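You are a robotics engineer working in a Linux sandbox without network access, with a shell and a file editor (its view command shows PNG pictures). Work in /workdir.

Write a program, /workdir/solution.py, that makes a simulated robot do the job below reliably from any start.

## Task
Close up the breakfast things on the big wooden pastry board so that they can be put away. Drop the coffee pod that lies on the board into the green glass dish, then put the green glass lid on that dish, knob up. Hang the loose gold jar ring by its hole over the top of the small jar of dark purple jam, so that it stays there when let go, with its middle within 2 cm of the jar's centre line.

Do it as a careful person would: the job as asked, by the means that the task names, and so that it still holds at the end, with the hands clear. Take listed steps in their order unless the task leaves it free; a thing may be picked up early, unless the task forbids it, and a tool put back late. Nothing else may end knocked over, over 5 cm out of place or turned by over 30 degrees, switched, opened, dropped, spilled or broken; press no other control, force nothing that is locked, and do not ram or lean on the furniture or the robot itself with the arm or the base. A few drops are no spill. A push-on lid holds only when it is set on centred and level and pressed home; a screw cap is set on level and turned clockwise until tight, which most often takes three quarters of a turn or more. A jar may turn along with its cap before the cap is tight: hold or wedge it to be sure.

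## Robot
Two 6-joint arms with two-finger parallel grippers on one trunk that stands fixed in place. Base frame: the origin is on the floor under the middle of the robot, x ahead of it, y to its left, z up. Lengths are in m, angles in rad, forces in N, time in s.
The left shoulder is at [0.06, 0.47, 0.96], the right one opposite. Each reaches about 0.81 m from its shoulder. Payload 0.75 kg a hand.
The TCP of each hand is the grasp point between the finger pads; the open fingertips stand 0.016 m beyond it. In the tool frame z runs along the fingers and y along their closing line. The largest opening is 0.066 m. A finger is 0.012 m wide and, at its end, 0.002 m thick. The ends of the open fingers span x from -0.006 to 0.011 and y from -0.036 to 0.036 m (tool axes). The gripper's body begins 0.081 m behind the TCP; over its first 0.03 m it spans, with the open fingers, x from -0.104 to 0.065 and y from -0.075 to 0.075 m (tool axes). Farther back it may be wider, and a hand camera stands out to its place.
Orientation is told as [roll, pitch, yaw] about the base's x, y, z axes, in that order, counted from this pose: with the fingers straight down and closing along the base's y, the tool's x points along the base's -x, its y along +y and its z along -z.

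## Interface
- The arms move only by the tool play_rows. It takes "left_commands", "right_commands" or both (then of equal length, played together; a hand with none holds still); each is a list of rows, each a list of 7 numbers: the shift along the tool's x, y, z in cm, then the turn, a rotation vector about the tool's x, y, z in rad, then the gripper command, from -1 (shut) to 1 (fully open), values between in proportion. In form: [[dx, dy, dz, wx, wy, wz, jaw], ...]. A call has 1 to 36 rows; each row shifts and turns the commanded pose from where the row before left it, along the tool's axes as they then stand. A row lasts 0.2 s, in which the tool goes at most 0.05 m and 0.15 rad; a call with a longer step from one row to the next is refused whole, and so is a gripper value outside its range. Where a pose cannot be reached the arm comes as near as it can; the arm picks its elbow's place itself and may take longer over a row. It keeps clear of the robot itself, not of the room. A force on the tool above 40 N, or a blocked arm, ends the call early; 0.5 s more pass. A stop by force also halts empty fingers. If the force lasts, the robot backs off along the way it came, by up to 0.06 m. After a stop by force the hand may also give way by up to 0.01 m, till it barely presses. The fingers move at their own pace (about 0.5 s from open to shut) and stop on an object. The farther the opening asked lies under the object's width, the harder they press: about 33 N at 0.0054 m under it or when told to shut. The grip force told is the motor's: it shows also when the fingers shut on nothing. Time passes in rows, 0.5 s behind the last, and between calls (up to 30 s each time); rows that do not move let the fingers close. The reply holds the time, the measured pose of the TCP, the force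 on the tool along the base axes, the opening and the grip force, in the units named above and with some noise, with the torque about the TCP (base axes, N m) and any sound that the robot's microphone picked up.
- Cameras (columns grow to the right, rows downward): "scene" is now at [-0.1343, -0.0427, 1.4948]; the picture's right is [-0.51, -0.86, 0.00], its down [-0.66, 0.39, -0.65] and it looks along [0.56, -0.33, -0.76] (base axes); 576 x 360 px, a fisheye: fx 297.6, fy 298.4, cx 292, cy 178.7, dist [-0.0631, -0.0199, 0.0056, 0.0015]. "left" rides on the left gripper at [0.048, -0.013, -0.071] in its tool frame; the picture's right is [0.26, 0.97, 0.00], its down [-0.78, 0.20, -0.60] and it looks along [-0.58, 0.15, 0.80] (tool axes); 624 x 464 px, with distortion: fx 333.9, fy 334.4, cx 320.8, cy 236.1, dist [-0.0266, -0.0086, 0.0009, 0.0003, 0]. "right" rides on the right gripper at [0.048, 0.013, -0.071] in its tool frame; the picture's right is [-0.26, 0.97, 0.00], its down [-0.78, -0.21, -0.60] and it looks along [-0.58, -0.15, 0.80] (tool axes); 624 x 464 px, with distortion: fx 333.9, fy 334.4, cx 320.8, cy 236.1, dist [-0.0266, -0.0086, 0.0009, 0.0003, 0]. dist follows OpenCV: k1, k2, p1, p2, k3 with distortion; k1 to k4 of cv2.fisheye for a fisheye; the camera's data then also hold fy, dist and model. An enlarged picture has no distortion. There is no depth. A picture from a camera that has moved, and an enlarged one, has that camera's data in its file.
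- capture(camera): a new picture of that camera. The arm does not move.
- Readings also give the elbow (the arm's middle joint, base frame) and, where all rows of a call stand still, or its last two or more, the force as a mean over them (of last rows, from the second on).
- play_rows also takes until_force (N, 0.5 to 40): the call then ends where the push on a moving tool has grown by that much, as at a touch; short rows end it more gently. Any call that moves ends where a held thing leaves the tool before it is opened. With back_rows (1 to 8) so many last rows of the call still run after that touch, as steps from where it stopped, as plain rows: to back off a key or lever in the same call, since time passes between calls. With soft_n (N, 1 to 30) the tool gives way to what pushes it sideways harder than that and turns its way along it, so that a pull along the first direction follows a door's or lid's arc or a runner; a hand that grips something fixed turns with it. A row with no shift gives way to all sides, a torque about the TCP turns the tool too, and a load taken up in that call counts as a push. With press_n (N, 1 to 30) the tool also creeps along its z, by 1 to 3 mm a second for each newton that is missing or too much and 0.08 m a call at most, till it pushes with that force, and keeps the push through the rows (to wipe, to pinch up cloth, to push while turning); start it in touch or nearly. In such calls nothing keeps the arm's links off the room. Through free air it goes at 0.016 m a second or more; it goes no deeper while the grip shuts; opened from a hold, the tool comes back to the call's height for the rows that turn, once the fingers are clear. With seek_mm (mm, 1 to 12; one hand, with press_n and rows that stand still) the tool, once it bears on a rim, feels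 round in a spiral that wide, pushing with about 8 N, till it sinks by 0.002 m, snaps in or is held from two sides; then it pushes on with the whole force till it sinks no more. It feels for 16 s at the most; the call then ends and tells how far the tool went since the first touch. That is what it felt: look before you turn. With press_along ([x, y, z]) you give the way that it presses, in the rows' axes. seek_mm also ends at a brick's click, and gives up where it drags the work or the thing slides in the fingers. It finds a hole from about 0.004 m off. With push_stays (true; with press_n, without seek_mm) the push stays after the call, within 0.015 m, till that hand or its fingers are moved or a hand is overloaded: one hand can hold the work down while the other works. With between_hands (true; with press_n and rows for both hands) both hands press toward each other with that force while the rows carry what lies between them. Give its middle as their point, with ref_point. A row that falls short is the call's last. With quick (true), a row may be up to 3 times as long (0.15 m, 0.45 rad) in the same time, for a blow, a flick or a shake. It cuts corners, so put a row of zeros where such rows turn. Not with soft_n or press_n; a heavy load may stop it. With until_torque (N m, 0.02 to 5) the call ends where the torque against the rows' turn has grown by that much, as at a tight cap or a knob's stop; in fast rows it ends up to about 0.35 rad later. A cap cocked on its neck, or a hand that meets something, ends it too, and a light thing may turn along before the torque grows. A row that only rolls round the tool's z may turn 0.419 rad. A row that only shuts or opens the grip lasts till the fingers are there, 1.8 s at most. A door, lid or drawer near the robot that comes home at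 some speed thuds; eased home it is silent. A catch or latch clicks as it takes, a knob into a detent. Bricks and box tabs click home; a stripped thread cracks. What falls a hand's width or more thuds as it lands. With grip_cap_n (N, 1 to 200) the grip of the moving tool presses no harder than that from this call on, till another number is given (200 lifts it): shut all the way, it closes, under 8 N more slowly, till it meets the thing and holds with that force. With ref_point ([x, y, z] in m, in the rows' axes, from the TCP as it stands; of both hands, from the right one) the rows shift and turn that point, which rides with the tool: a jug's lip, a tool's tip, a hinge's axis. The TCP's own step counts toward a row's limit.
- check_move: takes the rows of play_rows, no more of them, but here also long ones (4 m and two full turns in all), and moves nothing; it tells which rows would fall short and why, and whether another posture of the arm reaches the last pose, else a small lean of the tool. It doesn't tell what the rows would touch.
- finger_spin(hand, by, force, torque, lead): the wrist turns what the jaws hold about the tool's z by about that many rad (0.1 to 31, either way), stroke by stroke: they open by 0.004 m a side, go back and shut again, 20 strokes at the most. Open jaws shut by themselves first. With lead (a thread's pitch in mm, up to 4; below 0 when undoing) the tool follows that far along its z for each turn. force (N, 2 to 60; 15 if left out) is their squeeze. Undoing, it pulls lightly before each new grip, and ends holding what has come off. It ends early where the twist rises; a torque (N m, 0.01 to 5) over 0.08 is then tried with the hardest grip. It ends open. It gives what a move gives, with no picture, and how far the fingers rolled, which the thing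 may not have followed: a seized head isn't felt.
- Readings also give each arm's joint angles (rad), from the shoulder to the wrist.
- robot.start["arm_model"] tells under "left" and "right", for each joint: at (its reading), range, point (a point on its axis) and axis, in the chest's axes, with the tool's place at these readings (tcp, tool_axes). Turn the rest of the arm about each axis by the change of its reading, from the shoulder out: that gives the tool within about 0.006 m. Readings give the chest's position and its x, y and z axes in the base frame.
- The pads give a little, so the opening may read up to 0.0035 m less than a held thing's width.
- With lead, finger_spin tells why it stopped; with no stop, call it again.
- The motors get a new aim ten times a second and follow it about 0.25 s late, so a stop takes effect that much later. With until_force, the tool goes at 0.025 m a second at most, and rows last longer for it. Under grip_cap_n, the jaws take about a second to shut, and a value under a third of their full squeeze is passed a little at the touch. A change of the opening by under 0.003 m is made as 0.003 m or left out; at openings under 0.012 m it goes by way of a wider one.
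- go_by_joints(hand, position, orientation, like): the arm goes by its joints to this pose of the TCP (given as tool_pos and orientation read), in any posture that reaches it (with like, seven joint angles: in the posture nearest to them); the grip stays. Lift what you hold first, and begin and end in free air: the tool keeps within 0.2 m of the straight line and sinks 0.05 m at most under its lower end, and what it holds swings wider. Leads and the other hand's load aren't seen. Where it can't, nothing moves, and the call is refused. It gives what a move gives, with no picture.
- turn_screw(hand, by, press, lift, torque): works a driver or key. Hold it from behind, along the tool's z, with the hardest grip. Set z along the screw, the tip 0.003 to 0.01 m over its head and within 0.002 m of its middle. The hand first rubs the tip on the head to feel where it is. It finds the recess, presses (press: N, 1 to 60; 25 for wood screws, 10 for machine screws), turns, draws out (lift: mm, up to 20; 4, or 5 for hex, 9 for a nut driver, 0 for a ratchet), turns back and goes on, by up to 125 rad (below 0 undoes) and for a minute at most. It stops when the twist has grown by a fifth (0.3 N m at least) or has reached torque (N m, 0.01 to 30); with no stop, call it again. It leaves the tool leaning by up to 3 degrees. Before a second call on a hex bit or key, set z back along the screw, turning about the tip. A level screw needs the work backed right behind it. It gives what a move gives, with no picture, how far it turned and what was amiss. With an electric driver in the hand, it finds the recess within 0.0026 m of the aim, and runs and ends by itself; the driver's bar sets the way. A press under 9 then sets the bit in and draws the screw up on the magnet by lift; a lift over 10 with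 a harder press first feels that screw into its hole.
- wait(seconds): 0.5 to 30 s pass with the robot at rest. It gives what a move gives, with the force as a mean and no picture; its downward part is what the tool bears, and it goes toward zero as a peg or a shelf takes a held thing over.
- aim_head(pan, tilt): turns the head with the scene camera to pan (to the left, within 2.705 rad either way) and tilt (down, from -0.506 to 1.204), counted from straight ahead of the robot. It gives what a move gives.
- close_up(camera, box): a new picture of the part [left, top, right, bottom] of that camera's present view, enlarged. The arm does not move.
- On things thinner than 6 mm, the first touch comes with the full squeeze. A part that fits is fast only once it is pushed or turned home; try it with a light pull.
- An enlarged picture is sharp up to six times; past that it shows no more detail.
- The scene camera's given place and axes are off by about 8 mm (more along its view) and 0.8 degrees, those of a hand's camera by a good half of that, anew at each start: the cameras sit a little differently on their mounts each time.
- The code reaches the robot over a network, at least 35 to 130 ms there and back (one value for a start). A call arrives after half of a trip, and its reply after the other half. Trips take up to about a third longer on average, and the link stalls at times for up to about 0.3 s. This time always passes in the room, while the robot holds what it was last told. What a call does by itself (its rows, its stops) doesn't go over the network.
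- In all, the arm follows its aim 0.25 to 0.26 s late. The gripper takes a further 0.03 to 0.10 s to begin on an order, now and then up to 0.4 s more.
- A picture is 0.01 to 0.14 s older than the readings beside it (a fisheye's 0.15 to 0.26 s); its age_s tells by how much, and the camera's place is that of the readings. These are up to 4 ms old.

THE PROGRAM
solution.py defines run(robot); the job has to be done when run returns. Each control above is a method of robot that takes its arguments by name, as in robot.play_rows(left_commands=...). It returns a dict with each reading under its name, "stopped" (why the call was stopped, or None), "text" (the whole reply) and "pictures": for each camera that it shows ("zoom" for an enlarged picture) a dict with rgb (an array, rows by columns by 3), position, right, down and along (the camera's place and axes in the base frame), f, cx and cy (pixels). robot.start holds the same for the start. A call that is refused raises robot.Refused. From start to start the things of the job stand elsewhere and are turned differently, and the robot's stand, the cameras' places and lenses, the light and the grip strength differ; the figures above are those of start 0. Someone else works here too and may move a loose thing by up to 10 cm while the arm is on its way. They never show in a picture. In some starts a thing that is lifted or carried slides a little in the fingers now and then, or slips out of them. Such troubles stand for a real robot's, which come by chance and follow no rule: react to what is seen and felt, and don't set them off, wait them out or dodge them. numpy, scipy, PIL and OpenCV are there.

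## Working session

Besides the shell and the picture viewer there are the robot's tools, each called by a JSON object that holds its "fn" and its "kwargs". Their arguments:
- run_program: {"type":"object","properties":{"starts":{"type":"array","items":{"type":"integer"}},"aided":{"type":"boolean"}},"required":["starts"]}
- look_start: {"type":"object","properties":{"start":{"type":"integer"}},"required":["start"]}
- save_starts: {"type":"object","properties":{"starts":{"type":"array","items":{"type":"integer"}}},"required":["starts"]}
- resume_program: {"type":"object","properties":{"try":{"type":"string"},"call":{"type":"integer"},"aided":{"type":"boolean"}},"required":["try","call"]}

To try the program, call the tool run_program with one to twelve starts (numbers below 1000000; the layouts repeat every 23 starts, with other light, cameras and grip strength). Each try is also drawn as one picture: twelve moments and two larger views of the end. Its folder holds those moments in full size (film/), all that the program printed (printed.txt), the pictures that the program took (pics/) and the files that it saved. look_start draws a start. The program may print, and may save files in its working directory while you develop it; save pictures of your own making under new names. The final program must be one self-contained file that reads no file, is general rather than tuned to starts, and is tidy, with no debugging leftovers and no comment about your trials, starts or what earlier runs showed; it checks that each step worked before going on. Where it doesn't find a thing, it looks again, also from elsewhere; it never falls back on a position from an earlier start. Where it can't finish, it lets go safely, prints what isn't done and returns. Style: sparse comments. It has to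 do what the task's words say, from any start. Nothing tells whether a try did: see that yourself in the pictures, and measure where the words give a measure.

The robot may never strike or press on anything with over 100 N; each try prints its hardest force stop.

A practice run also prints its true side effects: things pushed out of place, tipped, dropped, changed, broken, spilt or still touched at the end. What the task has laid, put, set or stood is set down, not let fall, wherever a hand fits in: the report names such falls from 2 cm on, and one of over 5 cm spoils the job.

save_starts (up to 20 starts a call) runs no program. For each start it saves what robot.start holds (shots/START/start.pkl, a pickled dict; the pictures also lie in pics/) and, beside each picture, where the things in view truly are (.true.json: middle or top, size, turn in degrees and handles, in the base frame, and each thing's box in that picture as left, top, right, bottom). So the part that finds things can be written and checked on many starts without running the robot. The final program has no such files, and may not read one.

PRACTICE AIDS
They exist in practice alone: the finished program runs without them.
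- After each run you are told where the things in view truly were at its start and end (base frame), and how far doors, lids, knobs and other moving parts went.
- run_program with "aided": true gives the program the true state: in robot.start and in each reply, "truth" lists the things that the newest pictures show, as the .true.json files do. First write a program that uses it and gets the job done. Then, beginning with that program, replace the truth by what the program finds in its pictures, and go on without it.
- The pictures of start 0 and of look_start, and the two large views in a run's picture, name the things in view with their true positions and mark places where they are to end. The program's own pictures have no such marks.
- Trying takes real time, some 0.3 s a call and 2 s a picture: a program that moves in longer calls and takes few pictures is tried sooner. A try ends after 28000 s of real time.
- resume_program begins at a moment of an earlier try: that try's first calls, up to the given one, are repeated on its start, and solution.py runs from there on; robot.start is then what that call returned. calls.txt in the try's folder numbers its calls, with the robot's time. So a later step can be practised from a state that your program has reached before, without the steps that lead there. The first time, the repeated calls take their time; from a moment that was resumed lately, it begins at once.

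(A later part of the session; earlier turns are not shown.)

View /workdir/pics/a.png

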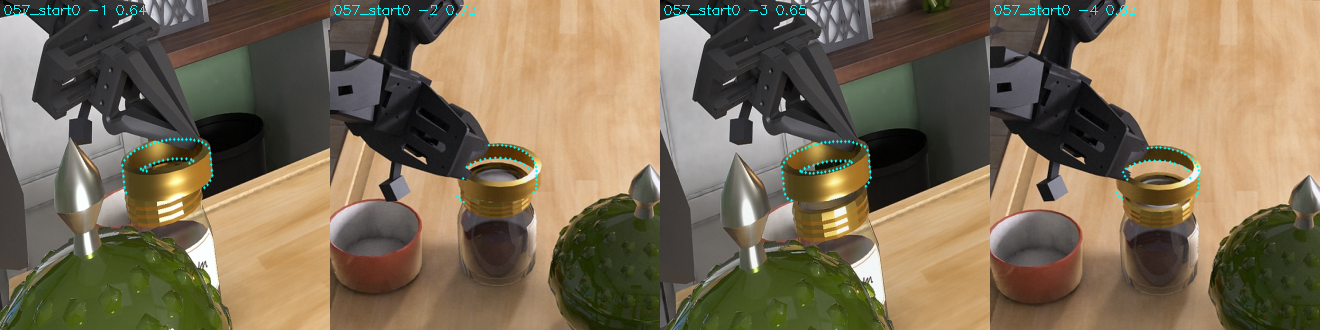

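```bash
cd /workdir; cat mk.sh; wc -l src/*; cat src/10_head* src/20_vision*
```

```text
#!/bin/sh
cd /workdir; if [ -n "$1" ]; then (cat src/*.py dev/dbg.py; for f in "$@"; do cat dev/$f.py; done) > solution.py; else cat src/*.py > solution.py; fi; python3 -c "import ast;ast.parse(open('solution.py').read())"
   32 src/10_head.py
  233 src/20_vision.py
  148 src/30_arm.py
  111 src/40_hand.py
  172 src/50_board.py
  141 src/55_plan.py
  278 src/60_job.py
 1115 total
from collections import namedtuple

import cv2
import numpy as np
from scipy.spatial.transform import Rotation

UP = np.array([0.0, 0.0, 1.0])


def unit(v):
    return v / np.linalg.norm(v, axis=-1, keepdims=True)


def turn(vector):
    return Rotation.from_rotvec(vector).as_matrix()


def rotvec(matrix):
    return Rotation.from_matrix(matrix).as_rotvec()


def across(axis):
    """Two unit vectors square to an axis."""
    first = unit(np.cross(axis, np.eye(3)[np.argmin(np.abs(axis))]))
    return np.array([first, np.cross(axis, first)])


def lattice(half_x, half_y, step):
    nx, ny = round(half_x / step), round(half_y / step)
    return step * np.array([(i, j) for i in range(-nx, nx + 1) for j in range(-ny, ny + 1)], float)


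# Contrast of a part against its surround, as weights on (green - red, blue - green, brightness).
GOLD, GREEN, WHITE = np.array([-1.5, -3, 0]), np.array([1.5, -0.3, -1.3]), np.array([3, 3, 0])
RED, DARK, SILVER, STEEL = np.array([[-3, 0.3, 0], [0, 0, -1.5], [0, 3, 0], [1, 2.5, -0.6]])

Part = namedtuple('Part', 'profile contrast samples behind through side', defaults=((), (), 0))

# Profiles are (radius, height above the foot) in mm. Parts with a side show only from above (1) or below (-1).
SHAPES = {
    'dish': {
        'bowl': Part([(41.8, 0), (58.6, 13.9), (68.4, 29.7), (74.3, 45.9), (72.3, 65.7)], GREEN, 80)},
    'lid': {
        'dome': Part([(70.5, 0), (67.1, 15.5), (54.4, 31.9), (34.6, 45.3), (12, 52)], GREEN, 64, ['knob', 'stem']),
        'stem': Part([(7, 50), (13.2, 71.7)], STEEL, 0),
        'knob': Part([(13.2, 71.7), (10.8, 82.2), (0.2, 98)], STEEL, 48)},
    'pod': {
        'flange': Part([(23, 39), (25.2, 43.5)], WHITE, 24, side=-1),
        'label': Part([(18.4, 44.3)], -RED, 24, side=1),
        'print': Part([(24.1, 43.7)], RED, 24, side=1),
        'body': Part([(17.2, 0), (18.4, 2), (21.8, 40)], WHITE, 48, behind=['flange'])},
    'ring': {
        'wall': Part([(35.6, 0), (35.6, 14), (29, 16)], GOLD, 56),
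        'top': Part([(28.9, 16)], -GOLD, 40, through=['bottom']),
        'bottom': Part([(33.8, 1.6)], -GOLD, 40, through=['top'])},
    'jar': {
        'band': Part([(30.5, 76.3), (30.6, 89.3), (29.6, 92)], GOLD, 56),
        'disc': Part([(24.8, 90.9)], SILVER, 32),
        'jam': Part([(29, 1.4), (31.1, 52.3)], DARK, 32, behind=['band'])},
    'ramekin': {
        'wall': Part([(36.6, 0), (42.5, 45.2)], RED, 48),
        'inside': Part([(40.1, 44.6)], -RED, 40)},
}
RADIUS = {'pod': 0.025, 'ring': 0.036, 'jar': 0.035, 'dish': 0.074, 'lid': 0.071, 'ramekin': 0.043}
HEIGHT = {'pod': 0.044, 'ring': 0.016, 'jar': 0.092, 'dish': 0.066, 'lid': 0.098, 'ramekin': 0.046}
CIRCLE = np.array([[np.cos(a), np.sin(a)] for a in np.arange(40) * np.pi / 20])

Edges = namedtuple('Edges', 'points normals contrast')
Thing = namedtuple('Thing', 'kind foot axis score', defaults=(UP, 0.0))


def middle(thing):
    return thing.foot + thing.axis * HEIGHT[thing.kind] / 2


def top(thing):
    return thing.foot + thing.axis * HEIGHT[thing.kind]


def shifted(thing, shift):
    return thing._replace(foot=thing.foot + shift)


def centred(kind, centre, axis):
    return Thing(kind, centre - axis * HEIGHT[kind] / 2, axis)


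def solid(thing, name):
    profile = np.array(SHAPES[thing.kind][name].profile) / 1000
    rim = CIRCLE @ across(thing.axis)
    return (thing.foot + profile[:, :1, None] * rim + profile[:, 1:, None] * thing.axis).reshape(-1, 3)


def solids(thing):
    return [solid(thing, name) for name in SHAPES[thing.kind]]


class Sight:
    """Outlines of convex clouds of points, as seen from an eye that looks at a spot."""

    def __init__(self, eye, spot):
        self.eye, self.along = eye, unit(spot - eye)
        self.plane = across(self.along)

    def flat(self, points):
        return (points - self.eye) @ self.plane.T / np.maximum((points - self.eye) @ self.along, 0.005)[:, None]

    def border(self, cloud):
        order = cv2.convexHull(np.float32(1000 * self.flat(cloud)), returnPoints=False)[:, 0]
        return cloud[np.append(order, order[0])]

    def within(self, points, border):
        corners = self.flat(border)
        edge, offset = np.diff(corners, axis=0), self.flat(points)[:, None] - corners[:-1]
        return np.all(edge[:, 0] * offset[..., 1] >= edge[:, 1] * offset[..., 0], axis=1)

    def edges(self, border, count, contrast):
        arc = np.append(0, np.cumsum(np.linalg.norm(np.diff(self.flat(border), axis=0), axis=1)))
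        at = np.linspace(0, arc[-1], 2 * count + 1)[1::2]
        points = np.stack([np.interp(at, arc, border[:, i]) for i in range(3)], 1)
        normals = unit(np.cross(np.diff(border, axis=0)[np.searchsorted(arc, at) - 1], points - self.eye))
        return np.hstack([points, normals, np.tile(contrast, (count, 1))])


def outline(thing, eye, covers=()):
    """The edges that a thing shows to an eye; covers are convex clouds of points in front of it."""
    sight = Sight(eye, middle(thing))
    borders = {name: sight.border(solid(thing, name)) for name in SHAPES[thing.kind]}
    covers = [sight.border(cover) for cover in covers]
    elevation = unit(eye - top(thing)) @ thing.axis
    rows = []
    for name, part in SHAPES[thing.kind].items():
        turned_away = part.side and part.side * elevation < 0.15
        edges = sight.edges(borders[name], 0 if turned_away else part.samples, part.contrast)
        for other in [borders[n] for n in part.behind] + covers:
            edges = edges[~sight.within(edges[:, :3], other)]
        for other in part.through:
            edges = edges[sight.within(edges[:, :3], borders[other])]
        rows.append(edges)
    return Edges(*np.split(np.vstack(rows), 3, axis=1))


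class View:
    def __init__(self, picture):
        self.rgb = picture['rgb']
        self.eye = np.array(picture['position'], float)
        self.axes = Rotation.from_matrix([picture[k] for k in ('right', 'down', 'along')]).as_matrix()
        self.focal = np.array([picture['f'], picture.get('fy', picture['f'])])
        self.centre = np.array([picture['cx'], picture['cy']])
        self.dist = picture.get('dist')
        self.fisheye = picture.get('model') == 'fisheye'
        self.layers = {}

    def project(self, points):
        local = (points - self.eye) @ self.axes.T
        xy = local[..., :2] / np.maximum(local[..., 2:], 1e-3)
        r2 = xy[..., :1] ** 2 + xy[..., 1:] ** 2 + 1e-12
        if self.fisheye:
            angle = np.arctan(np.sqrt(r2))
            xy = xy * angle * np.polyval([*self.dist[::-1], 1], angle ** 2) / np.sqrt(r2)
        elif self.dist is not None:
            k1, k2, p1, p2, k3 = self.dist
            skew = np.array([p2, p1])
            xy = xy * (np.polyval([k3, k2, k1, 1], np.minimum(r2, 3)) + 2 * (xy @ skew)[..., None]) + r2 * skew
        return xy * self.focal + self.centre

    def shows(self, points, margin=3):
        pixels = self.project(points)
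        return np.all((pixels > margin) & (pixels < np.array(self.rgb.shape[1::-1]) - margin), axis=-1)

    def box(self, spot, radius):
        """The square part of the picture around a spot."""
        size = np.array(self.rgb.shape[1::-1])
        side = int(np.clip(2 * radius * self.focal[0] / np.linalg.norm(spot - self.eye), 96, size.min()))
        corner = np.clip(self.project(spot) - side / 2, 0, size - side).astype(int).tolist()
        return corner + [c + side for c in corner]

    def sample(self, points, blur):
        """Colour at a grid of 3D points, smoothed by about blur metres; NaN outside the picture."""
        distance = np.linalg.norm(points[len(points) // 2].mean(0) - self.eye)
        level = int(np.clip(np.round(2 * np.log2(blur * self.focal[0] / distance)), 0, 7))
        if level not in self.layers:
            r, g, b = cv2.split(np.log(cv2.GaussianBlur(np.float32(self.rgb), (0, 0), 0.7) + 10))
            self.layers[level] = cv2.GaussianBlur(cv2.merge([g - r, b - g, g]), (0, 0), 0.7 * 2 ** (level / 2))
        pixels = np.float32(self.project(points))
        return cv2.remap(self.layers[level], pixels, None, cv2.INTER_LINEAR, borderValue=(np.nan,) * 3)

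    def contrasts(self, edges, shifts, gap):
        """For each shift of the edges, the colour inside each of them less that outside."""
        inner, outer = (self.sample(edges.points + side * gap * edges.normals + shifts[:, None], 0.7 * gap)
                        for side in (-1, 1))
        return np.nan_to_num(inner - outer)

    def agreement(self, edges, shifts, gap):
        if len(edges.points) < 25:
            return np.zeros(len(shifts))
        return np.tanh(np.einsum('sec,ec->se', self.contrasts(edges, shifts, gap), edges.contrast)).mean(1)

    def offsets(self, edges, reach):
        """How far out along its normal each edge lies in the picture, and how clear it is."""
        steps = np.linspace(-1.25, 1.25, 31) * reach
        colours = self.sample(edges.points[:, None] + steps[:, None] * edges.normals[:, None], reach / 8)
        line = np.einsum('esc,ec->es', colours, edges.contrast)
        drop = np.maximum(np.nan_to_num(line[:, :-6] - line[:, 6:]), 0)
        steps = steps[3:-3]
        best = np.argmax(drop * np.exp(-(steps / reach) ** 2), axis=1)
        peak = drop ** 3 * (np.abs(np.arange(len(steps)) - best[:, None]) <= 4) + 1e-9
        return peak @ steps / peak.sum(1), np.tanh(2 * drop[np.arange(len(best)), best])

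    def adjust(self, edges, pivot, reach, give, so_far):
        """The small shift and turn that lay the edges on those in the picture, and the share that then fit."""
        offset, clear = self.offsets(edges, reach)
        jacobian = np.hstack([edges.normals, np.cross(edges.points - pivot, edges.normals)])
        prior = np.diag((0.001 / np.array([*give, give[3], give[3]])) ** 2)
        step = np.zeros(6)
        for scale in (1.0, 0.5, 0.3, 0.3):
            weighted = jacobian.T * clear / (1 + ((offset - jacobian @ step) / (scale * reach)) ** 2) ** 2
            step = np.linalg.solve(weighted @ jacobian + prior, weighted @ offset - prior @ so_far)
        return step, np.mean(clear / (1 + ((offset - jacobian @ step) / (0.6 * reach)) ** 2))

    def refine(self, thing, give, covers=(), reaches=(6, 4, 3, 2, 2)):
        """Fits a thing's outline; give tells how far off (x, y, z, lean) the guess may be."""
        total = np.zeros(6)
        for reach in reaches:
            edges = outline(thing, self.eye, covers)
            shown = self.shows(edges.points)
            if shown.sum() < 25:
                return thing._replace(score=0.0)
            pivot, reach = middle(thing), max(reach, 4 * (thing.kind == 'dish'))
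            step, score = self.adjust(Edges(*(e[shown] for e in edges)), pivot, reach / 1000, give, total)
            total += step
            lean = turn(step[3:])
            thing = Thing(thing.kind, pivot + step[:3] + lean @ (thing.foot - pivot), lean @ thing.axis, score)
        return thing

    def best_shifts(self, guesses, shifts, gap, covers, count):
        """The best few distinct ones of all guesses under all shifts."""
        scores = np.array([self.agreement(outline(g, self.eye, covers), shifts, gap) for g in guesses])
        feet = np.array([g.foot for g in guesses])[:, None] + shifts
        rays = unit(feet - self.eye) * np.linalg.norm(feet.mean((0, 1)) - self.eye)
        best = []
        for _ in range(count):
            i = np.unravel_index(np.argmax(scores), scores.shape)
            best.append(guesses[i[0]]._replace(foot=feet[i], score=scores[i]))
            scores[np.linalg.norm(rays - rays[i], axis=-1) < 0.6 * RADIUS[guesses[0].kind]] = -1
        return best

    def search_level(self, guess, spread, covers=(), count=3):
        """Likely places of a thing at the height of the guess, up to spread (x, y) away from it."""
        cells = [shifted(guess, [x, y, 0]) for x, y in lattice(*spread, 0.08)]
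        gap = 0.004 if RADIUS[guess.kind] < 0.06 else 0.006
        shifts = np.pad(lattice(0.04, 0.04, gap), ((0, 0), (0, 1)))
        return self.best_shifts(cells, shifts, gap, covers, count)

    def track(self, guess, spread, give, covers=()):
        """Finds a thing that is within spread of the guess in any direction."""
        sight = unit(middle(guess) - self.eye)
        distance = np.linalg.norm(middle(guess) - self.eye)
        depths = np.unique(lattice(spread, 0, 0.08 * distance)[:, 0])
        guesses = [shifted(guess, d * sight) for d in depths]
        found = self.best_shifts(guesses, lattice(spread, spread, 0.003) @ across(sight), 0.003, covers, 2)
        fits = [self.refine(f, give, covers) for f in [guess] + found]
        return max(fits, key=lambda f: f.score - 0.1 * np.linalg.norm(f.foot - guess.foot) / spread)
```

```bash
cd /workdir; cat src/30_arm* src/40_hand*
```

```text
JOINTS = [0, 1, 3, 4, 5, 6]
TOOL_DOWN = np.diag([-1.0, 1.0, -1.0])
OPEN = 0.066

Pose = namedtuple('Pose', 'pos rot')


class Setback(Exception):
    """A step did not go as planned and has to be begun again."""


def facing(tilt, heading):
    """Tool axes with the fingers tilted forward from straight down, closing along a level line."""
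    return Rotation.from_euler('xyz', [0, -tilt, heading]).as_matrix() @ TOOL_DOWN


def difference(start, end):
    return np.append(end.pos - start.pos, rotvec(end.rot @ start.rot.T))


def between(start, end, stride, swing=0.1):
    """Poses along the straight way from start (left out) to end."""
    gap = difference(start, end)
    count = int(max(np.linalg.norm(gap[:3]) / stride, np.linalg.norm(gap[3:]) / swing)) + 1
    return [Pose(start.pos + t * gap[:3], turn(t * gap[3:]) @ start.rot) for t in np.arange(1, count + 1) / count]


class Arm:
    """One arm. Its joints stick, so each is commanded ahead of its goal by a lead that is learnt while moving."""

    def __init__(self, robot, side):
        self.robot, self.side = robot, side
        self.model = {k: np.array(v) for k, v in robot.start['arm_model'][side].items()}
        self.chest = np.array(robot.start['chest position'])
        self.shoulder = self.chest + self.model['point'][1]
        self.learnt = np.zeros((2, 6))
        self.lean = np.eye(3)
        self.opening = OPEN
        self.read(robot.start)
        self.aim = self.reading

    @property
    def pose(self):
        """The reading, turned by the lean that the hand's camera has shown it to have."""
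        return Pose(self.reading.pos, self.lean @ self.reading.rot)

    def read(self, reply):
        rot = Rotation.from_euler('xyz', reply[self.side + '_orientation']).as_matrix() @ TOOL_DOWN
        self.reading = Pose(np.array(reply[self.side + '_tool_pos']), rot)
        self.joints = np.array(reply[self.side + '_joint angles'])[JOINTS]
        self.width = reply[self.side + '_gripper_width']
        self.squeeze = reply[self.side + '_finger_force']
        if reply['stopped']:
            self.aim = self.reading
            raise Setback(f'the {self.side} arm was stopped: {reply["stopped"]}')

    def forward(self, joints):
        rot, pos, axes, pivots = np.eye(3), self.chest, [], []
        for j, angle in zip(JOINTS, joints):
            axis, point = self.model['axis'][j], self.model['point'][j]
            axes.append(rot @ axis)
            pivots.append(rot @ point + pos)
            rot = rot @ turn(axis * (angle - self.model['at'][j]))
            pos = pivots[-1] - rot @ point
        pose = Pose(rot @ self.model['tcp'] + pos, rot @ self.model['tool_axes'].T)
        return pose, np.hstack([np.cross(axes, pose.pos - pivots), axes]).T

    def inverse(self, pose, joints, fine=False):
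        """The joints for a pose. A fine move leaves the shoulder, which sticks most, and lets the tool's pitch give."""
        weights, free = np.array([[30, 30, 30, 1, 1, 1], [1, 0, 1, 1, 1, 1]]) if fine else np.ones((2, 6))
        for _ in range(30):
            reached, jacobian = self.forward(joints)
            jacobian, gap = jacobian * np.outer(weights, free), difference(reached, pose) * weights
            step = np.linalg.solve(jacobian.T @ jacobian + 1e-5 * np.eye(6), jacobian.T @ gap)
            joints = joints + step / max(1, np.abs(step).max() / 0.3)
            if np.abs(step).max() < 1e-4:
                break
        return joints

    def wrist(self, pose):
        return pose.pos - 0.2 * pose.rot[:, 2] - self.shoulder

    def leads(self, pose):
        """Lead of each joint when it turns up (first row) and down."""
        shoulder = -0.04 - 0.122 * (np.hypot(*self.wrist(pose)[:2]) - 0.45)
        return self.learnt + [[0.004, 0, 0.003, 0.003, 0.008, 0.005],
                              [-0.003, min(shoulder, -0.01), -0.022, -0.007, -0.008, -0.005]]

    def play(self, poses, **options):
        rows, jaw = [], float(np.clip(2 * self.opening / OPEN - 1, -1, 1))
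        for goal in poses:
            for pose in between(self.aim, goal, 0.045, 0.14):
                shift, spin = difference(self.aim, pose).reshape(2, 3) @ self.aim.rot
                rows.append([*(100 * shift).tolist(), *spin.tolist(), jaw])
                self.aim = pose
        for first in range(0, len(rows), 36):
            self.read(self.robot.play_rows(**{self.side + '_commands': rows[first:first + 36]}, **options))

    def glide(self, poses, stride=0.02, learn=True, fine=False):
        """Goes straight from pose to pose."""
        poses = [Pose(pose.pos, self.lean.T @ pose.rot) for pose in poses]
        slip = difference(self.forward(self.joints)[0], self.reading)

        def solve(pose, joints, fine=False):
            return self.inverse(Pose(pose.pos - slip[:3], turn(-slip[3:]) @ pose.rot), joints, fine)

        joints = anchor = self.joints
        lead = solve(self.aim, joints) - joints
        if fine:
            lead[1] = max(lead[1], [0.7, 0.3] @ self.leads(self.pose)[:, 1])
        way, aims = np.zeros(6), []
        for start, end in zip([self.reading] + poses, poses):
            for pose in between(start, end, stride):
                joints = solve(pose, joints, fine)
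                moving = np.abs(joints - anchor) > [0.0006, 0.0006, 0.001, 0.0015, 0.0015, 0.003]
                way, anchor = np.where(moving, np.sign(joints - anchor), way), np.where(moving, joints, anchor)
                lead = np.select([way > 0, way < 0], self.leads(pose), lead)
                aim = self.forward(joints + lead)[0]
                aims.append(Pose(aim.pos + slip[:3], turn(slip[3:]) @ aim.rot))
        self.play(aims + aims[-1:])
        if learn:
            surplus = solve(self.aim, self.joints) - self.joints - self.leads(self.pose)
            self.learnt = np.clip(self.learnt + 0.7 * surplus * [way > 0, way < 0], -0.04, 0.04)

    def settle(self, pose, tolerance=0.0012, stride=0.01, fine=False):
        for _ in range(5):
            self.glide([pose], stride, fine=fine)
            gap = difference(self.pose, pose)
            if np.linalg.norm(gap[:3]) < tolerance and np.linalg.norm(gap[3:]) < 0.03:
                break

    def relax(self):
        """Takes the push off every joint, so that the hand stays put when it lets go."""
        slip = difference(self.forward(self.joints)[0], self.reading)
        aim = self.forward(self.joints + self.leads(self.pose).mean(0))[0]
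        self.play([Pose(aim.pos + slip[:3], turn(slip[3:]) @ aim.rot)])

    def swing(self, pose):
        """Goes by the joints through free air; this also makes the commanded pose known again."""
        orientation = Rotation.from_matrix(pose.rot @ TOOL_DOWN).as_euler('xyz')
        self.aim = pose
        self.read(self.robot.go_by_joints(hand=self.side, position=pose.pos.tolist(), orientation=orientation.tolist()))

    def grip(self, opening, **options):
        self.opening = opening
        self.play([self.aim], **options)


# Cross-sections (z, x from, x to, thickness) of a finger and boxes (x, y, z ranges) of the gripper, in mm.
FINGER = [(16, -2, 8, 1.4), (-14, -7.4, 14.6, 13.3), (-50, -30, 30, 25), (-80, -30, 30, 25)]
BODY = [(-22, 30, -75, 75, -105, -80), (-35, 35, -35, 35, -200, -105), (-125, -30, -22, 22, -140, -90)]
CAMERA = {'left': (40, 66, -28, -2, -100, -69), 'right': (40, 66, 2, 28, -100, -69)}
MOUNTS = np.array([(x, y, z) for x, y in lattice(0.012, 0.012, 0.0012) for z in np.arange(-7, 8) * 0.0018])
BLEND = np.array([[1, 0], [2 / 3, 1 / 3], [1 / 3, 2 / 3], [0, 1]])
FILLING = np.kron(np.kron(BLEND, BLEND), BLEND)


def placed(points, pose):
    return points @ pose.rot.T + pose.pos


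def backed(pose, distance):
    return Pose(pose.pos - distance * pose.rot[:, 2], pose.rot)


def raised(pose, height):
    return Pose(pose.pos + height * UP, pose.rot)


def moved(pose, shift):
    return Pose(pose.pos + shift, pose.rot)


def in_tool(thing, pose):
    return thing._replace(foot=(thing.foot - pose.pos) @ pose.rot, axis=thing.axis @ pose.rot)


def finger_blocks(opening):
    return [np.array([(x, side * (500 * opening + y), z) for z, *xs, thick in ends for x in xs for y in (0, thick)]) / 1000
            for ends in zip(FINGER, FINGER[1:]) for side in (-1, 1)]


class Hand(Arm):
    """An arm with its gripper and camera. bias is its frame's shift from that of the scene camera."""

    def __init__(self, robot, side):
        super().__init__(robot, side)
        self.home = Pose(np.array([0.3, self.shoulder[1], 1.16]), facing(0, 0))
        self.bias, self.doubt = np.zeros(3), np.eye(3) * 0.012 ** 2
        self.mount, self.mount_scores = np.zeros(3), []
        self.held = self.wide = None

    def blocks(self, opening):
        boxes = [np.array([(x, y, z) for x in b[:2] for y in b[2:4] for z in b[4:]]) / 1000
                 for b in BODY + [CAMERA[self.side]]]
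        return finger_blocks(opening) + boxes

    def cloud(self, opening):
        return np.vstack([FILLING @ block for block in self.blocks(opening)])

    def scene_covers(self):
        return [placed(block, self.pose) - self.bias for block in self.blocks(self.width)]

    def finger_covers(self):
        return [placed(block, self.pose) for block in finger_blocks(self.width)[:4]]

    def tie(self, bias, sight, depth_error):
        """Takes in a measure of the bias that is sharp across a line of sight and less so along it."""
        noise = np.eye(3) * 0.001 ** 2 + np.outer(unit(sight), unit(sight)) * depth_error ** 2
        gain = self.doubt @ np.linalg.inv(self.doubt + noise)
        self.bias = self.bias + gain @ (bias - self.bias)
        self.doubt = self.doubt - gain @ self.doubt + np.eye(3) * 0.001 ** 2

    def holds(self):
        return bool(self.held) and GRIPS[self.held.kind].widths[0] <= self.width <= GRIPS[self.held.kind].widths[1]

    def load(self):
        return self.held._replace(foot=placed(self.held.foot, self.pose), axis=self.pose.rot @ self.held.axis)

    def weigh_mounts(self, view):
        """Scores the camera's possible offsets on its mount by how well the fingertips' outline fits."""
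        rows = []
        for block in finger_blocks(self.width)[:2]:
            sight = Sight(view.eye, placed(block.mean(0), self.reading))
            rows.append(sight.edges(sight.border(placed(block, self.reading)), 80, np.zeros(3)))
        rows = np.vstack(rows)
        tips = Edges(*np.split(rows[(rows[:, :3] - self.reading.pos) @ self.reading.rot[:, 2] > -0.012], 3, axis=1))
        contrasts = view.contrasts(tips, MOUNTS @ self.reading.rot.T, 0.0008)
        self.mount_scores.append(np.tanh(np.linalg.norm(contrasts * [4, 4, 2.5], axis=-1)).mean(1))
        weights = np.exp(80 * np.mean(self.mount_scores, axis=0) - 0.5 * np.sum((MOUNTS / 0.004) ** 2, axis=1))
        weights *= np.linalg.norm(MOUNTS - MOUNTS[np.argmax(weights)], axis=1) < 0.004
        self.mount = weights @ MOUNTS / weights.sum()

    def look(self):
        self.wide = View(self.robot.capture(camera=self.side)['pictures'][self.side])
        if self.held is None and self.width > 0.05:
            self.weigh_mounts(self.wide)
        return self.corrected(self.wide)

    def corrected(self, view):
        view.eye = self.pose.pos + self.lean @ (view.eye - self.pose.pos) - self.pose.rot @ self.mount
        view.axes = view.axes @ self.lean.T
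        return view

    def zoom(self, spot, radius):
        """An enlarged view of a spot in the last look, in the scene camera's frame."""
        box = self.wide.box(spot + self.bias, radius)
        view = self.corrected(View(self.robot.close_up(camera=self.side, box=box)['pictures']['zoom']))
        view.eye = view.eye - self.bias
        return view

    def straighten(self, upright):
        """Corrects the lean by a thing that is known to stand upright, and gives that thing's corrected place."""
        fix = turn(np.cross(upright.axis, UP))
        self.lean = fix @ self.lean
        centre = self.pose.pos + fix @ (middle(upright) - self.pose.pos)
        return upright._replace(foot=centre - UP * HEIGHT[upright.kind] / 2, axis=UP)
```

```bash
cd /workdir; cat src/50_board* src/55_plan*
```

```text
WORKSPACE = np.array([0.52, 0.0, 0.93])
RESTING = (0.02, 0.02, 0.0002, 0.005)
SHOULDER = 0.062
HEAD_AIMS = [(0.0, 0.75), (0.3, 0.6), (-0.3, 0.9)]
SURE = {'dish': 0.55, 'lid': 0.38, 'pod': 0.48, 'ring': 0.56, 'jar': 0.52, 'ramekin': 0.38}

# What the gripper keeps clear of: tubes (inner radius, outer radius, top) in mm.
TUBES = {
    'dish': [(62, 74, 66), (50, 74, 30), (-99, 74, 10)],
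    'lid': [(-99, 71, 16), (-99, 66, 32), (-99, 53, 45), (-99, 33, 53), (-99, 14, 98)],
    'pod': [(-99, 25, 46)],
    'jar': [(-99, 35, 72), (-99, 31, 92)],
    'ring': [(29, 36, 16)],
    'ramekin': [(-99, 43, 46)],
}


def apart(a, b):
    return np.linalg.norm((middle(a) - middle(b))[:2])


def freedom(thing):
    """How far the fit of a thing at rest may go from the guess."""
    return RESTING if abs(thing.axis[2]) > 0.999 else (0.02, 0.02, 0.001, 0.1)


def convincing(view, thing):
    """Whether a fit is good enough; a jar also has to be dark below its band, which a ring is not."""
    if thing.kind == 'jar':
        edges = outline(thing, view.eye)
        jam = Edges(*(e[edges.points[:, 2] < thing.foot[2] + 0.06] for e in edges))
        if np.tanh(view.contrasts(jam, np.zeros((1, 3)), 0.007) @ DARK).mean() < 0.35:
            return False
    return thing.score > SURE[thing.kind]


class Board:
    """What the scene camera knows of the things, in its own frame."""

    def __init__(self, robot):
        self.robot = robot
        self.things = {}
        self.level = WORKSPACE[2]
        self.wide = None

    def aim(self, pan, tilt):
        self.robot.aim_head(pan=pan, tilt=tilt)
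        self.robot.wait(seconds=0.5)
        self.wide = View(self.robot.capture(camera='scene')['pictures']['scene'])

    def zoom(self, spot, radius):
        return View(self.robot.close_up(camera='scene', box=self.wide.box(spot, radius))['pictures']['zoom'])

    def candidates(self, view, guess, give):
        """Likely places of a thing, best first, leaving out those where another thing is known to be."""
        others = [t for t in self.things.values() if t.kind != guess.kind]
        found = [view.refine(c, give) for c in view.search_level(guess, (0.24, 0.4), count=5)]
        free = [f for f in found if all(apart(f, t) > 0.7 * (RADIUS[f.kind] + RADIUS[t.kind]) for t in others)]
        return sorted(free, key=lambda f: -f.score)

    def survey(self):
        """Finds the things on the board, and its height from their sizes in the pictures."""
        views = {}
        overview = self.zoom(WORKSPACE, 0.4)
        for kind in SHAPES:
            if kind in self.things:
                continue
            for guess in self.candidates(overview, Thing(kind, WORKSPACE), (0.02, 0.02, 0.01, 0.005))[:3]:
                views[kind] = self.zoom(middle(guess), 0.1)
                thing = views[kind].track(guess, 0.01, (0.03, 0.03, 0.03, 0.005))
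                if convincing(views[kind], thing):
                    self.things[kind] = thing
                    break
        heights = [t.foot[2] for t in self.things.values() if t.kind != 'dish']
        self.level = np.median(heights or [self.level])
        for kind in views.keys() & self.things.keys():
            ray = self.things[kind].foot - views[kind].eye
            foot = views[kind].eye + ray * (self.level - views[kind].eye[2]) / ray[2]
            self.things[kind] = views[kind].refine(Thing(kind, foot), RESTING)

    def hiding(self, thing, eye, but=None):
        """The solids of the things that may stand between an eye and a thing."""
        def distance(t):
            return np.linalg.norm((middle(t) - eye)[:2])

        return [cloud for other in self.things.values() for cloud in solids(other)
                if other.kind not in (thing.kind, but) and distance(other) < distance(thing) + 0.03]

    def confirm(self, guess):
        view = self.zoom(middle(guess), 0.1)
        thing = view.refine(guess, freedom(guess), self.hiding(guess, view.eye))
        if convincing(view, thing):
            self.things[thing.kind] = thing
        return self.things.get(thing.kind) is thing

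    def search(self, view, kind):
        """Likely places of a thing anywhere on the board, in any way that it can lie."""
        lying = [unit(np.append(a, 0.16)) for a in CIRCLE[::4]]
        centre = np.append(WORKSPACE[:2], self.level + HEIGHT[kind] / 2)
        guesses = [centred(kind, centre, axis) for axis in [UP] + ([-UP] + lying if kind == 'pod' else [])]
        return sorted((f for g in guesses for f in self.candidates(view, g, freedom(g))), key=lambda f: -f.score)

    def find(self, kind):
        """Looks for a thing where it was, then all over the board."""
        if kind in self.things and self.confirm(self.things[kind]):
            return True
        return any(map(self.confirm, self.search(self.zoom(WORKSPACE, 0.4), kind)[:4]))

    def expect(self, kind, covers):
        """Makes sure that a thing has not been moved, as far as it can be seen past the covers."""
        thing = self.things[kind]
        covers = covers + self.hiding(thing, self.wide.eye)
        if len(outline(thing, self.wide.eye, covers).points) > 32:
            seen = self.zoom(middle(thing), 0.1).refine(thing, freedom(thing), covers)
            if seen.score < 0.5 * SURE[kind] or apart(seen, thing) > 0.005:
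                raise Setback(f'the {kind} has been moved')

    def follow(self, kind, covers):
        """Notes where a thing has been nudged to."""
        thing = self.things[kind]
        view = self.zoom(middle(thing), 0.1)
        covers = covers + self.hiding(thing, view.eye, 'ring')
        seen = view.refine(view.search_level(thing, (0, 0), covers, 1)[0], RESTING, covers)
        if seen.score > 0.8 * SURE[kind]:
            self.things[kind] = seen._replace(axis=UP)
        return self.things[kind]

    def lookalikes(self, thing, bias=0):
        """The solids against which a thing's outline does not show."""
        return [solid(self.things['jar'], 'band') + bias] if thing.kind == 'ring' else []

    def pod_share(self, dish):
        """The share of the dish's opening that is both redder and paler than its green glass."""
        disc = np.pad(np.linspace(0.05, 1, 15)[:, None, None] ** 0.5 * 0.06 * CIRCLE, ((0, 0), (0, 0), (0, 1)))
        colours = self.zoom(middle(dish), 0.1).sample(dish.foot + HEIGHT['dish'] * UP + disc, 0.003)
        excess = (colours - np.median(colours, axis=(0, 1))) @ np.transpose([[-1, 0, 1], [-1, 1, 0]])
        return np.mean(excess.min(-1) > 0.5)

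    def lid_over(self, dish):
        """The lid as it lies on the dish, or None."""
        guess = Thing('lid', dish.foot + HEIGHT['dish'] * UP)
        view = self.zoom(middle(guess), 0.1)
        lid = view.track(guess, 0.02, (0.02, 0.02, 0.002, 0.1), solids(dish))
        return lid if lid.score > SURE['lid'] else None

    def ring_over(self, jar):
        """The ring on the jar, or None: down on its shoulder, or on its top, the lower and farther aside the more it leans."""
        view, covers = self.zoom(top(jar), 0.1), [solid(jar, 'band')]
        leans = [np.append(lean, 0) for lean in lattice(0.7, 0.7, 0.175) if np.linalg.norm(lean) < 0.8]
        hanging = [centred('ring', top(jar) + 0.006 * UP + 0.013 * (lean - np.linalg.norm(lean) * UP),
                           turn(np.cross(UP, lean)) @ UP) for lean in leans]
        shifts = lattice(0.004, 0.004, 0.002) @ across(unit(top(jar) - view.eye))
        fits = [view.refine(view.best_shifts(guesses, shifts, 0.002, covers, 1)[0], (0.002, 0.002, 0.002, 0.05),
                            covers, (3, 2, 2)) for guesses in (hanging, [Thing('ring', jar.foot + SHOULDER * UP)])]
        self.fits = fits
        ring = max(fits, key=lambda fit: fit.score)
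        return ring if ring.score > 0.45 else None

    def gaps(self, points, without=()):
        """The least distance of the points from the board and from each thing."""
        gaps = {'board': points[:, 2].min() - self.level}
        for kind, thing in self.things.items():
            if kind not in without:
                inner, outer, height = np.array(TUBES[kind]).T[..., None] / 1000
                radial = np.hypot(*(points[:, :2] - middle(thing)[:2]).T)
                beside = np.maximum(radial - outer, inner - radial)
                above = points[:, 2] - middle(thing)[2] + HEIGHT[kind] / 2 - height
                corner = (beside > 0) & (above > 0)
                gaps[kind] = np.where(corner, np.hypot(beside, above), np.maximum(beside, above)).min()
        return gaps


REACH = 0.575
TILTS = np.radians(np.arange(25, 77, 3))
SWERVES = np.arange(-8, 9) * 0.12

# The TCP's height above a thing's foot and its shift aside, the openings before and after, and a good hold.
Grip = namedtuple('Grip', 'height aside opening release force widths')
GRIPS = {
    'pod': Grip(0.034, 0.0, OPEN, 0.058, 12, (0.034, 0.056)),
    'lid': Grip(0.074, 0.0, OPEN, 0.05, 200, (0.014, 0.030)),
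    'ring': Grip(0.0245, 0.032, 0.028, 0.028, 200, (0.0008, 0.010)),
}


def cheapest(options, extra, purpose):
    """The option with the least sum of its own cost and the extra cost, which is dear to work out."""
    best, choice = np.inf, None
    for cost, option in sorted(options, key=lambda o: o[0]):
        if cost >= best:
            break
        total = cost + extra(option)
        if total < best:
            best, choice = total, option
    if choice is None:
        raise Setback(f'there is no room to {purpose}')
    return choice


def crowding(gap, least, ample):
    return np.inf if gap < least else 6 * max(0, (ample - gap) / (ample - least)) ** 2


def hidden_share(thing, eye, covers):
    return 1 - len(outline(thing, eye, covers).points) / len(outline(thing, eye).points)


def stances(hand, spot):
    """Tool axes from which a hand can work at a spot, each with its tilt and a cost for turning aside."""
    straight = np.arctan2(*(spot - hand.shoulder)[1::-1])
    return [(tilt, 1.5 * swerve ** 2, facing(tilt, straight + swerve)) for tilt in TILTS for swerve in SWERVES]


def strain(hand, pose):
    """Cost of a pose near the end of the arm's reach or with a nearly straight wrist."""
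    wrist = hand.wrist(moved(pose, hand.bias))
    distance = np.linalg.norm(wrist)
    if not 0.25 < distance < 0.6:
        return np.inf
    forearm = turn(unit(np.cross(UP, wrist)) * np.arccos(distance / 0.606)) @ wrist / distance
    bend = np.arccos(forearm @ pose.rot[:, 2])
    stretch = max(0, (distance - 0.545) / 0.025) ** 2 + max(0, (distance - REACH) / 0.003) ** 2
    return stretch + 30 * max(0, 0.45 - bend) ** 2


def within_reach(hand, pose):
    wrist = hand.wrist(pose)
    excess = np.hypot(*wrist[:2]) - np.sqrt(max(REACH ** 2 - wrist[2] ** 2, 0))
    return Pose(pose.pos - max(excess, 0) * unit(wrist * [1, 1, 0]), pose.rot)


def ahead(rot):
    return unit(rot[:, 2] * [1, 1, 0])


def grasp_pose(thing, rot, side):
    grip = GRIPS[thing.kind]
    rise = (grip.height - HEIGHT[thing.kind] / 2) * thing.axis * thing.axis[2]
    return Pose(middle(thing) + rise + side * grip.aside * rot[:, 1], rot)


def bringing(held, centre, rot):
    """The pose that puts the middle of a held thing at a spot."""
    return Pose(centre - rot @ middle(held), rot)


def choose_grasp(board, hands, thing, goal, stiffness):
    """The hand, tool axes and side for taking a thing to a goal; stiffness is the cost of tilting it on the way."""
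    grip, options = GRIPS[thing.kind], []
    for hand in hands:
        for side in (1, -1) if grip.aside else (1,):
            onward = dict.fromkeys(TILTS, np.inf)
            for tilt, cost, rot in stances(hand, goal):
                there = grasp_pose(centred(thing.kind, goal, UP), rot, side)
                onward[tilt] = min(onward[tilt], cost + strain(hand, there))
            for tilt, cost, rot in stances(hand, thing.foot):
                cost += strain(hand, raised(grasp_pose(thing, rot, side), 0.015)) + 8 * (tilt - 0.6) ** 2
                cost += min(c + stiffness * (t - tilt) ** 2 for t, c in onward.items())
                cost += 30 * (thing.axis @ rot[:, 1] * (thing.axis @ np.cross(UP, rot[:, 1]))) ** 2
                options.append((cost + (side * hand.shoulder[1] < 0 < grip.aside), (hand, rot, side)))

    def closeness(option):
        hand, rot, side = option
        pose, cloud = grasp_pose(thing, rot, side), hand.cloud(grip.opening)
        gaps = board.gaps(np.vstack([placed(cloud, backed(pose, d)) for d in (0, 0.02, 0.045, 0.075)]))
        own = min(gaps.pop('board'), gaps.pop(thing.kind))
        return crowding(own, 0.0, 0.004) + crowding(min(gaps.values(), default=1), 0.002, 0.018)

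    return cheapest(options, closeness, f'take the {thing.kind}')


def choose_delivery(board, hand, held, spots, stiffness, hover, without=()):
    """The spot, out of (cost, spot) pairs, and the tool axes for letting a held thing go."""
    options = []
    for _, cost, rot in stances(hand, spots[0][1]):
        cost += stiffness * np.sum((rot @ held.axis - UP) ** 2)
        options += [(cost + price + strain(hand, raised(bringing(held, spot, rot), 0.01)), (spot, rot))
                    for price, spot in spots]
    cloud = hand.cloud(GRIPS[held.kind].release)

    def closeness(option):
        pose = bringing(held, *option)
        cost = crowding(min(board.gaps(placed(cloud, pose), without).values()), 0.004, 0.012)
        if cost < np.inf:
            load = centred(held.kind, option[0] + hover * UP, pose.rot @ held.axis)
            covers = [placed(block, raised(pose, hover)) for block in hand.blocks(GRIPS[held.kind].widths[0])]
            cost += 10 * hidden_share(load, board.wide.eye, covers) ** 2
        return cost

    spot, rot = cheapest(options, closeness, f'let go of the {held.kind}')
    if stiffness > 50:
        lean, side = np.cross(rot @ held.axis, UP), np.cross(UP, ahead(rot))
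        rot = turn(lean @ ahead(rot) * ahead(rot) + np.clip(lean @ side, -0.027, 0.027) * side) @ rot
    return spot, rot


def choose_post(board, hand, thing):
    """A pose from which a hand's camera sees a thing past the others, square to the scene camera's view."""
    options, spot, cloud = [], top(thing), hand.cloud(OPEN)
    for x, y in lattice(0.21, 0.06, 0.03) + [spot[0] - 0.06, spot[1] + 0.34 * np.sign(hand.shoulder[1])]:
        for z in (1.11, 1.14, 1.17):
            pose = Pose(np.array([x, y, z]), facing(0.8, np.arctan2(spot[1] - y, spot[0] - x)))
            slant = unit(spot - pose.pos) @ unit(spot - board.wide.eye)
            options.append((strain(hand, pose) + 4 * slant ** 2, pose))

    def hindrance(pose):
        eye = placed(hand.blocks(OPEN)[-1].mean(0), pose)
        covers = [cover + margin for cover in board.hiding(thing, eye) for margin in ([0.01, 0, 0], [-0.01, 0, 0])]
        ring = Thing('ring', spot - 0.01 * UP)
        return 10 * hidden_share(ring, eye, covers) + crowding(min(board.gaps(placed(cloud, pose)).values()), 0.02, 0.04)

    return cheapest(options, hindrance, f'watch the {thing.kind}')
```

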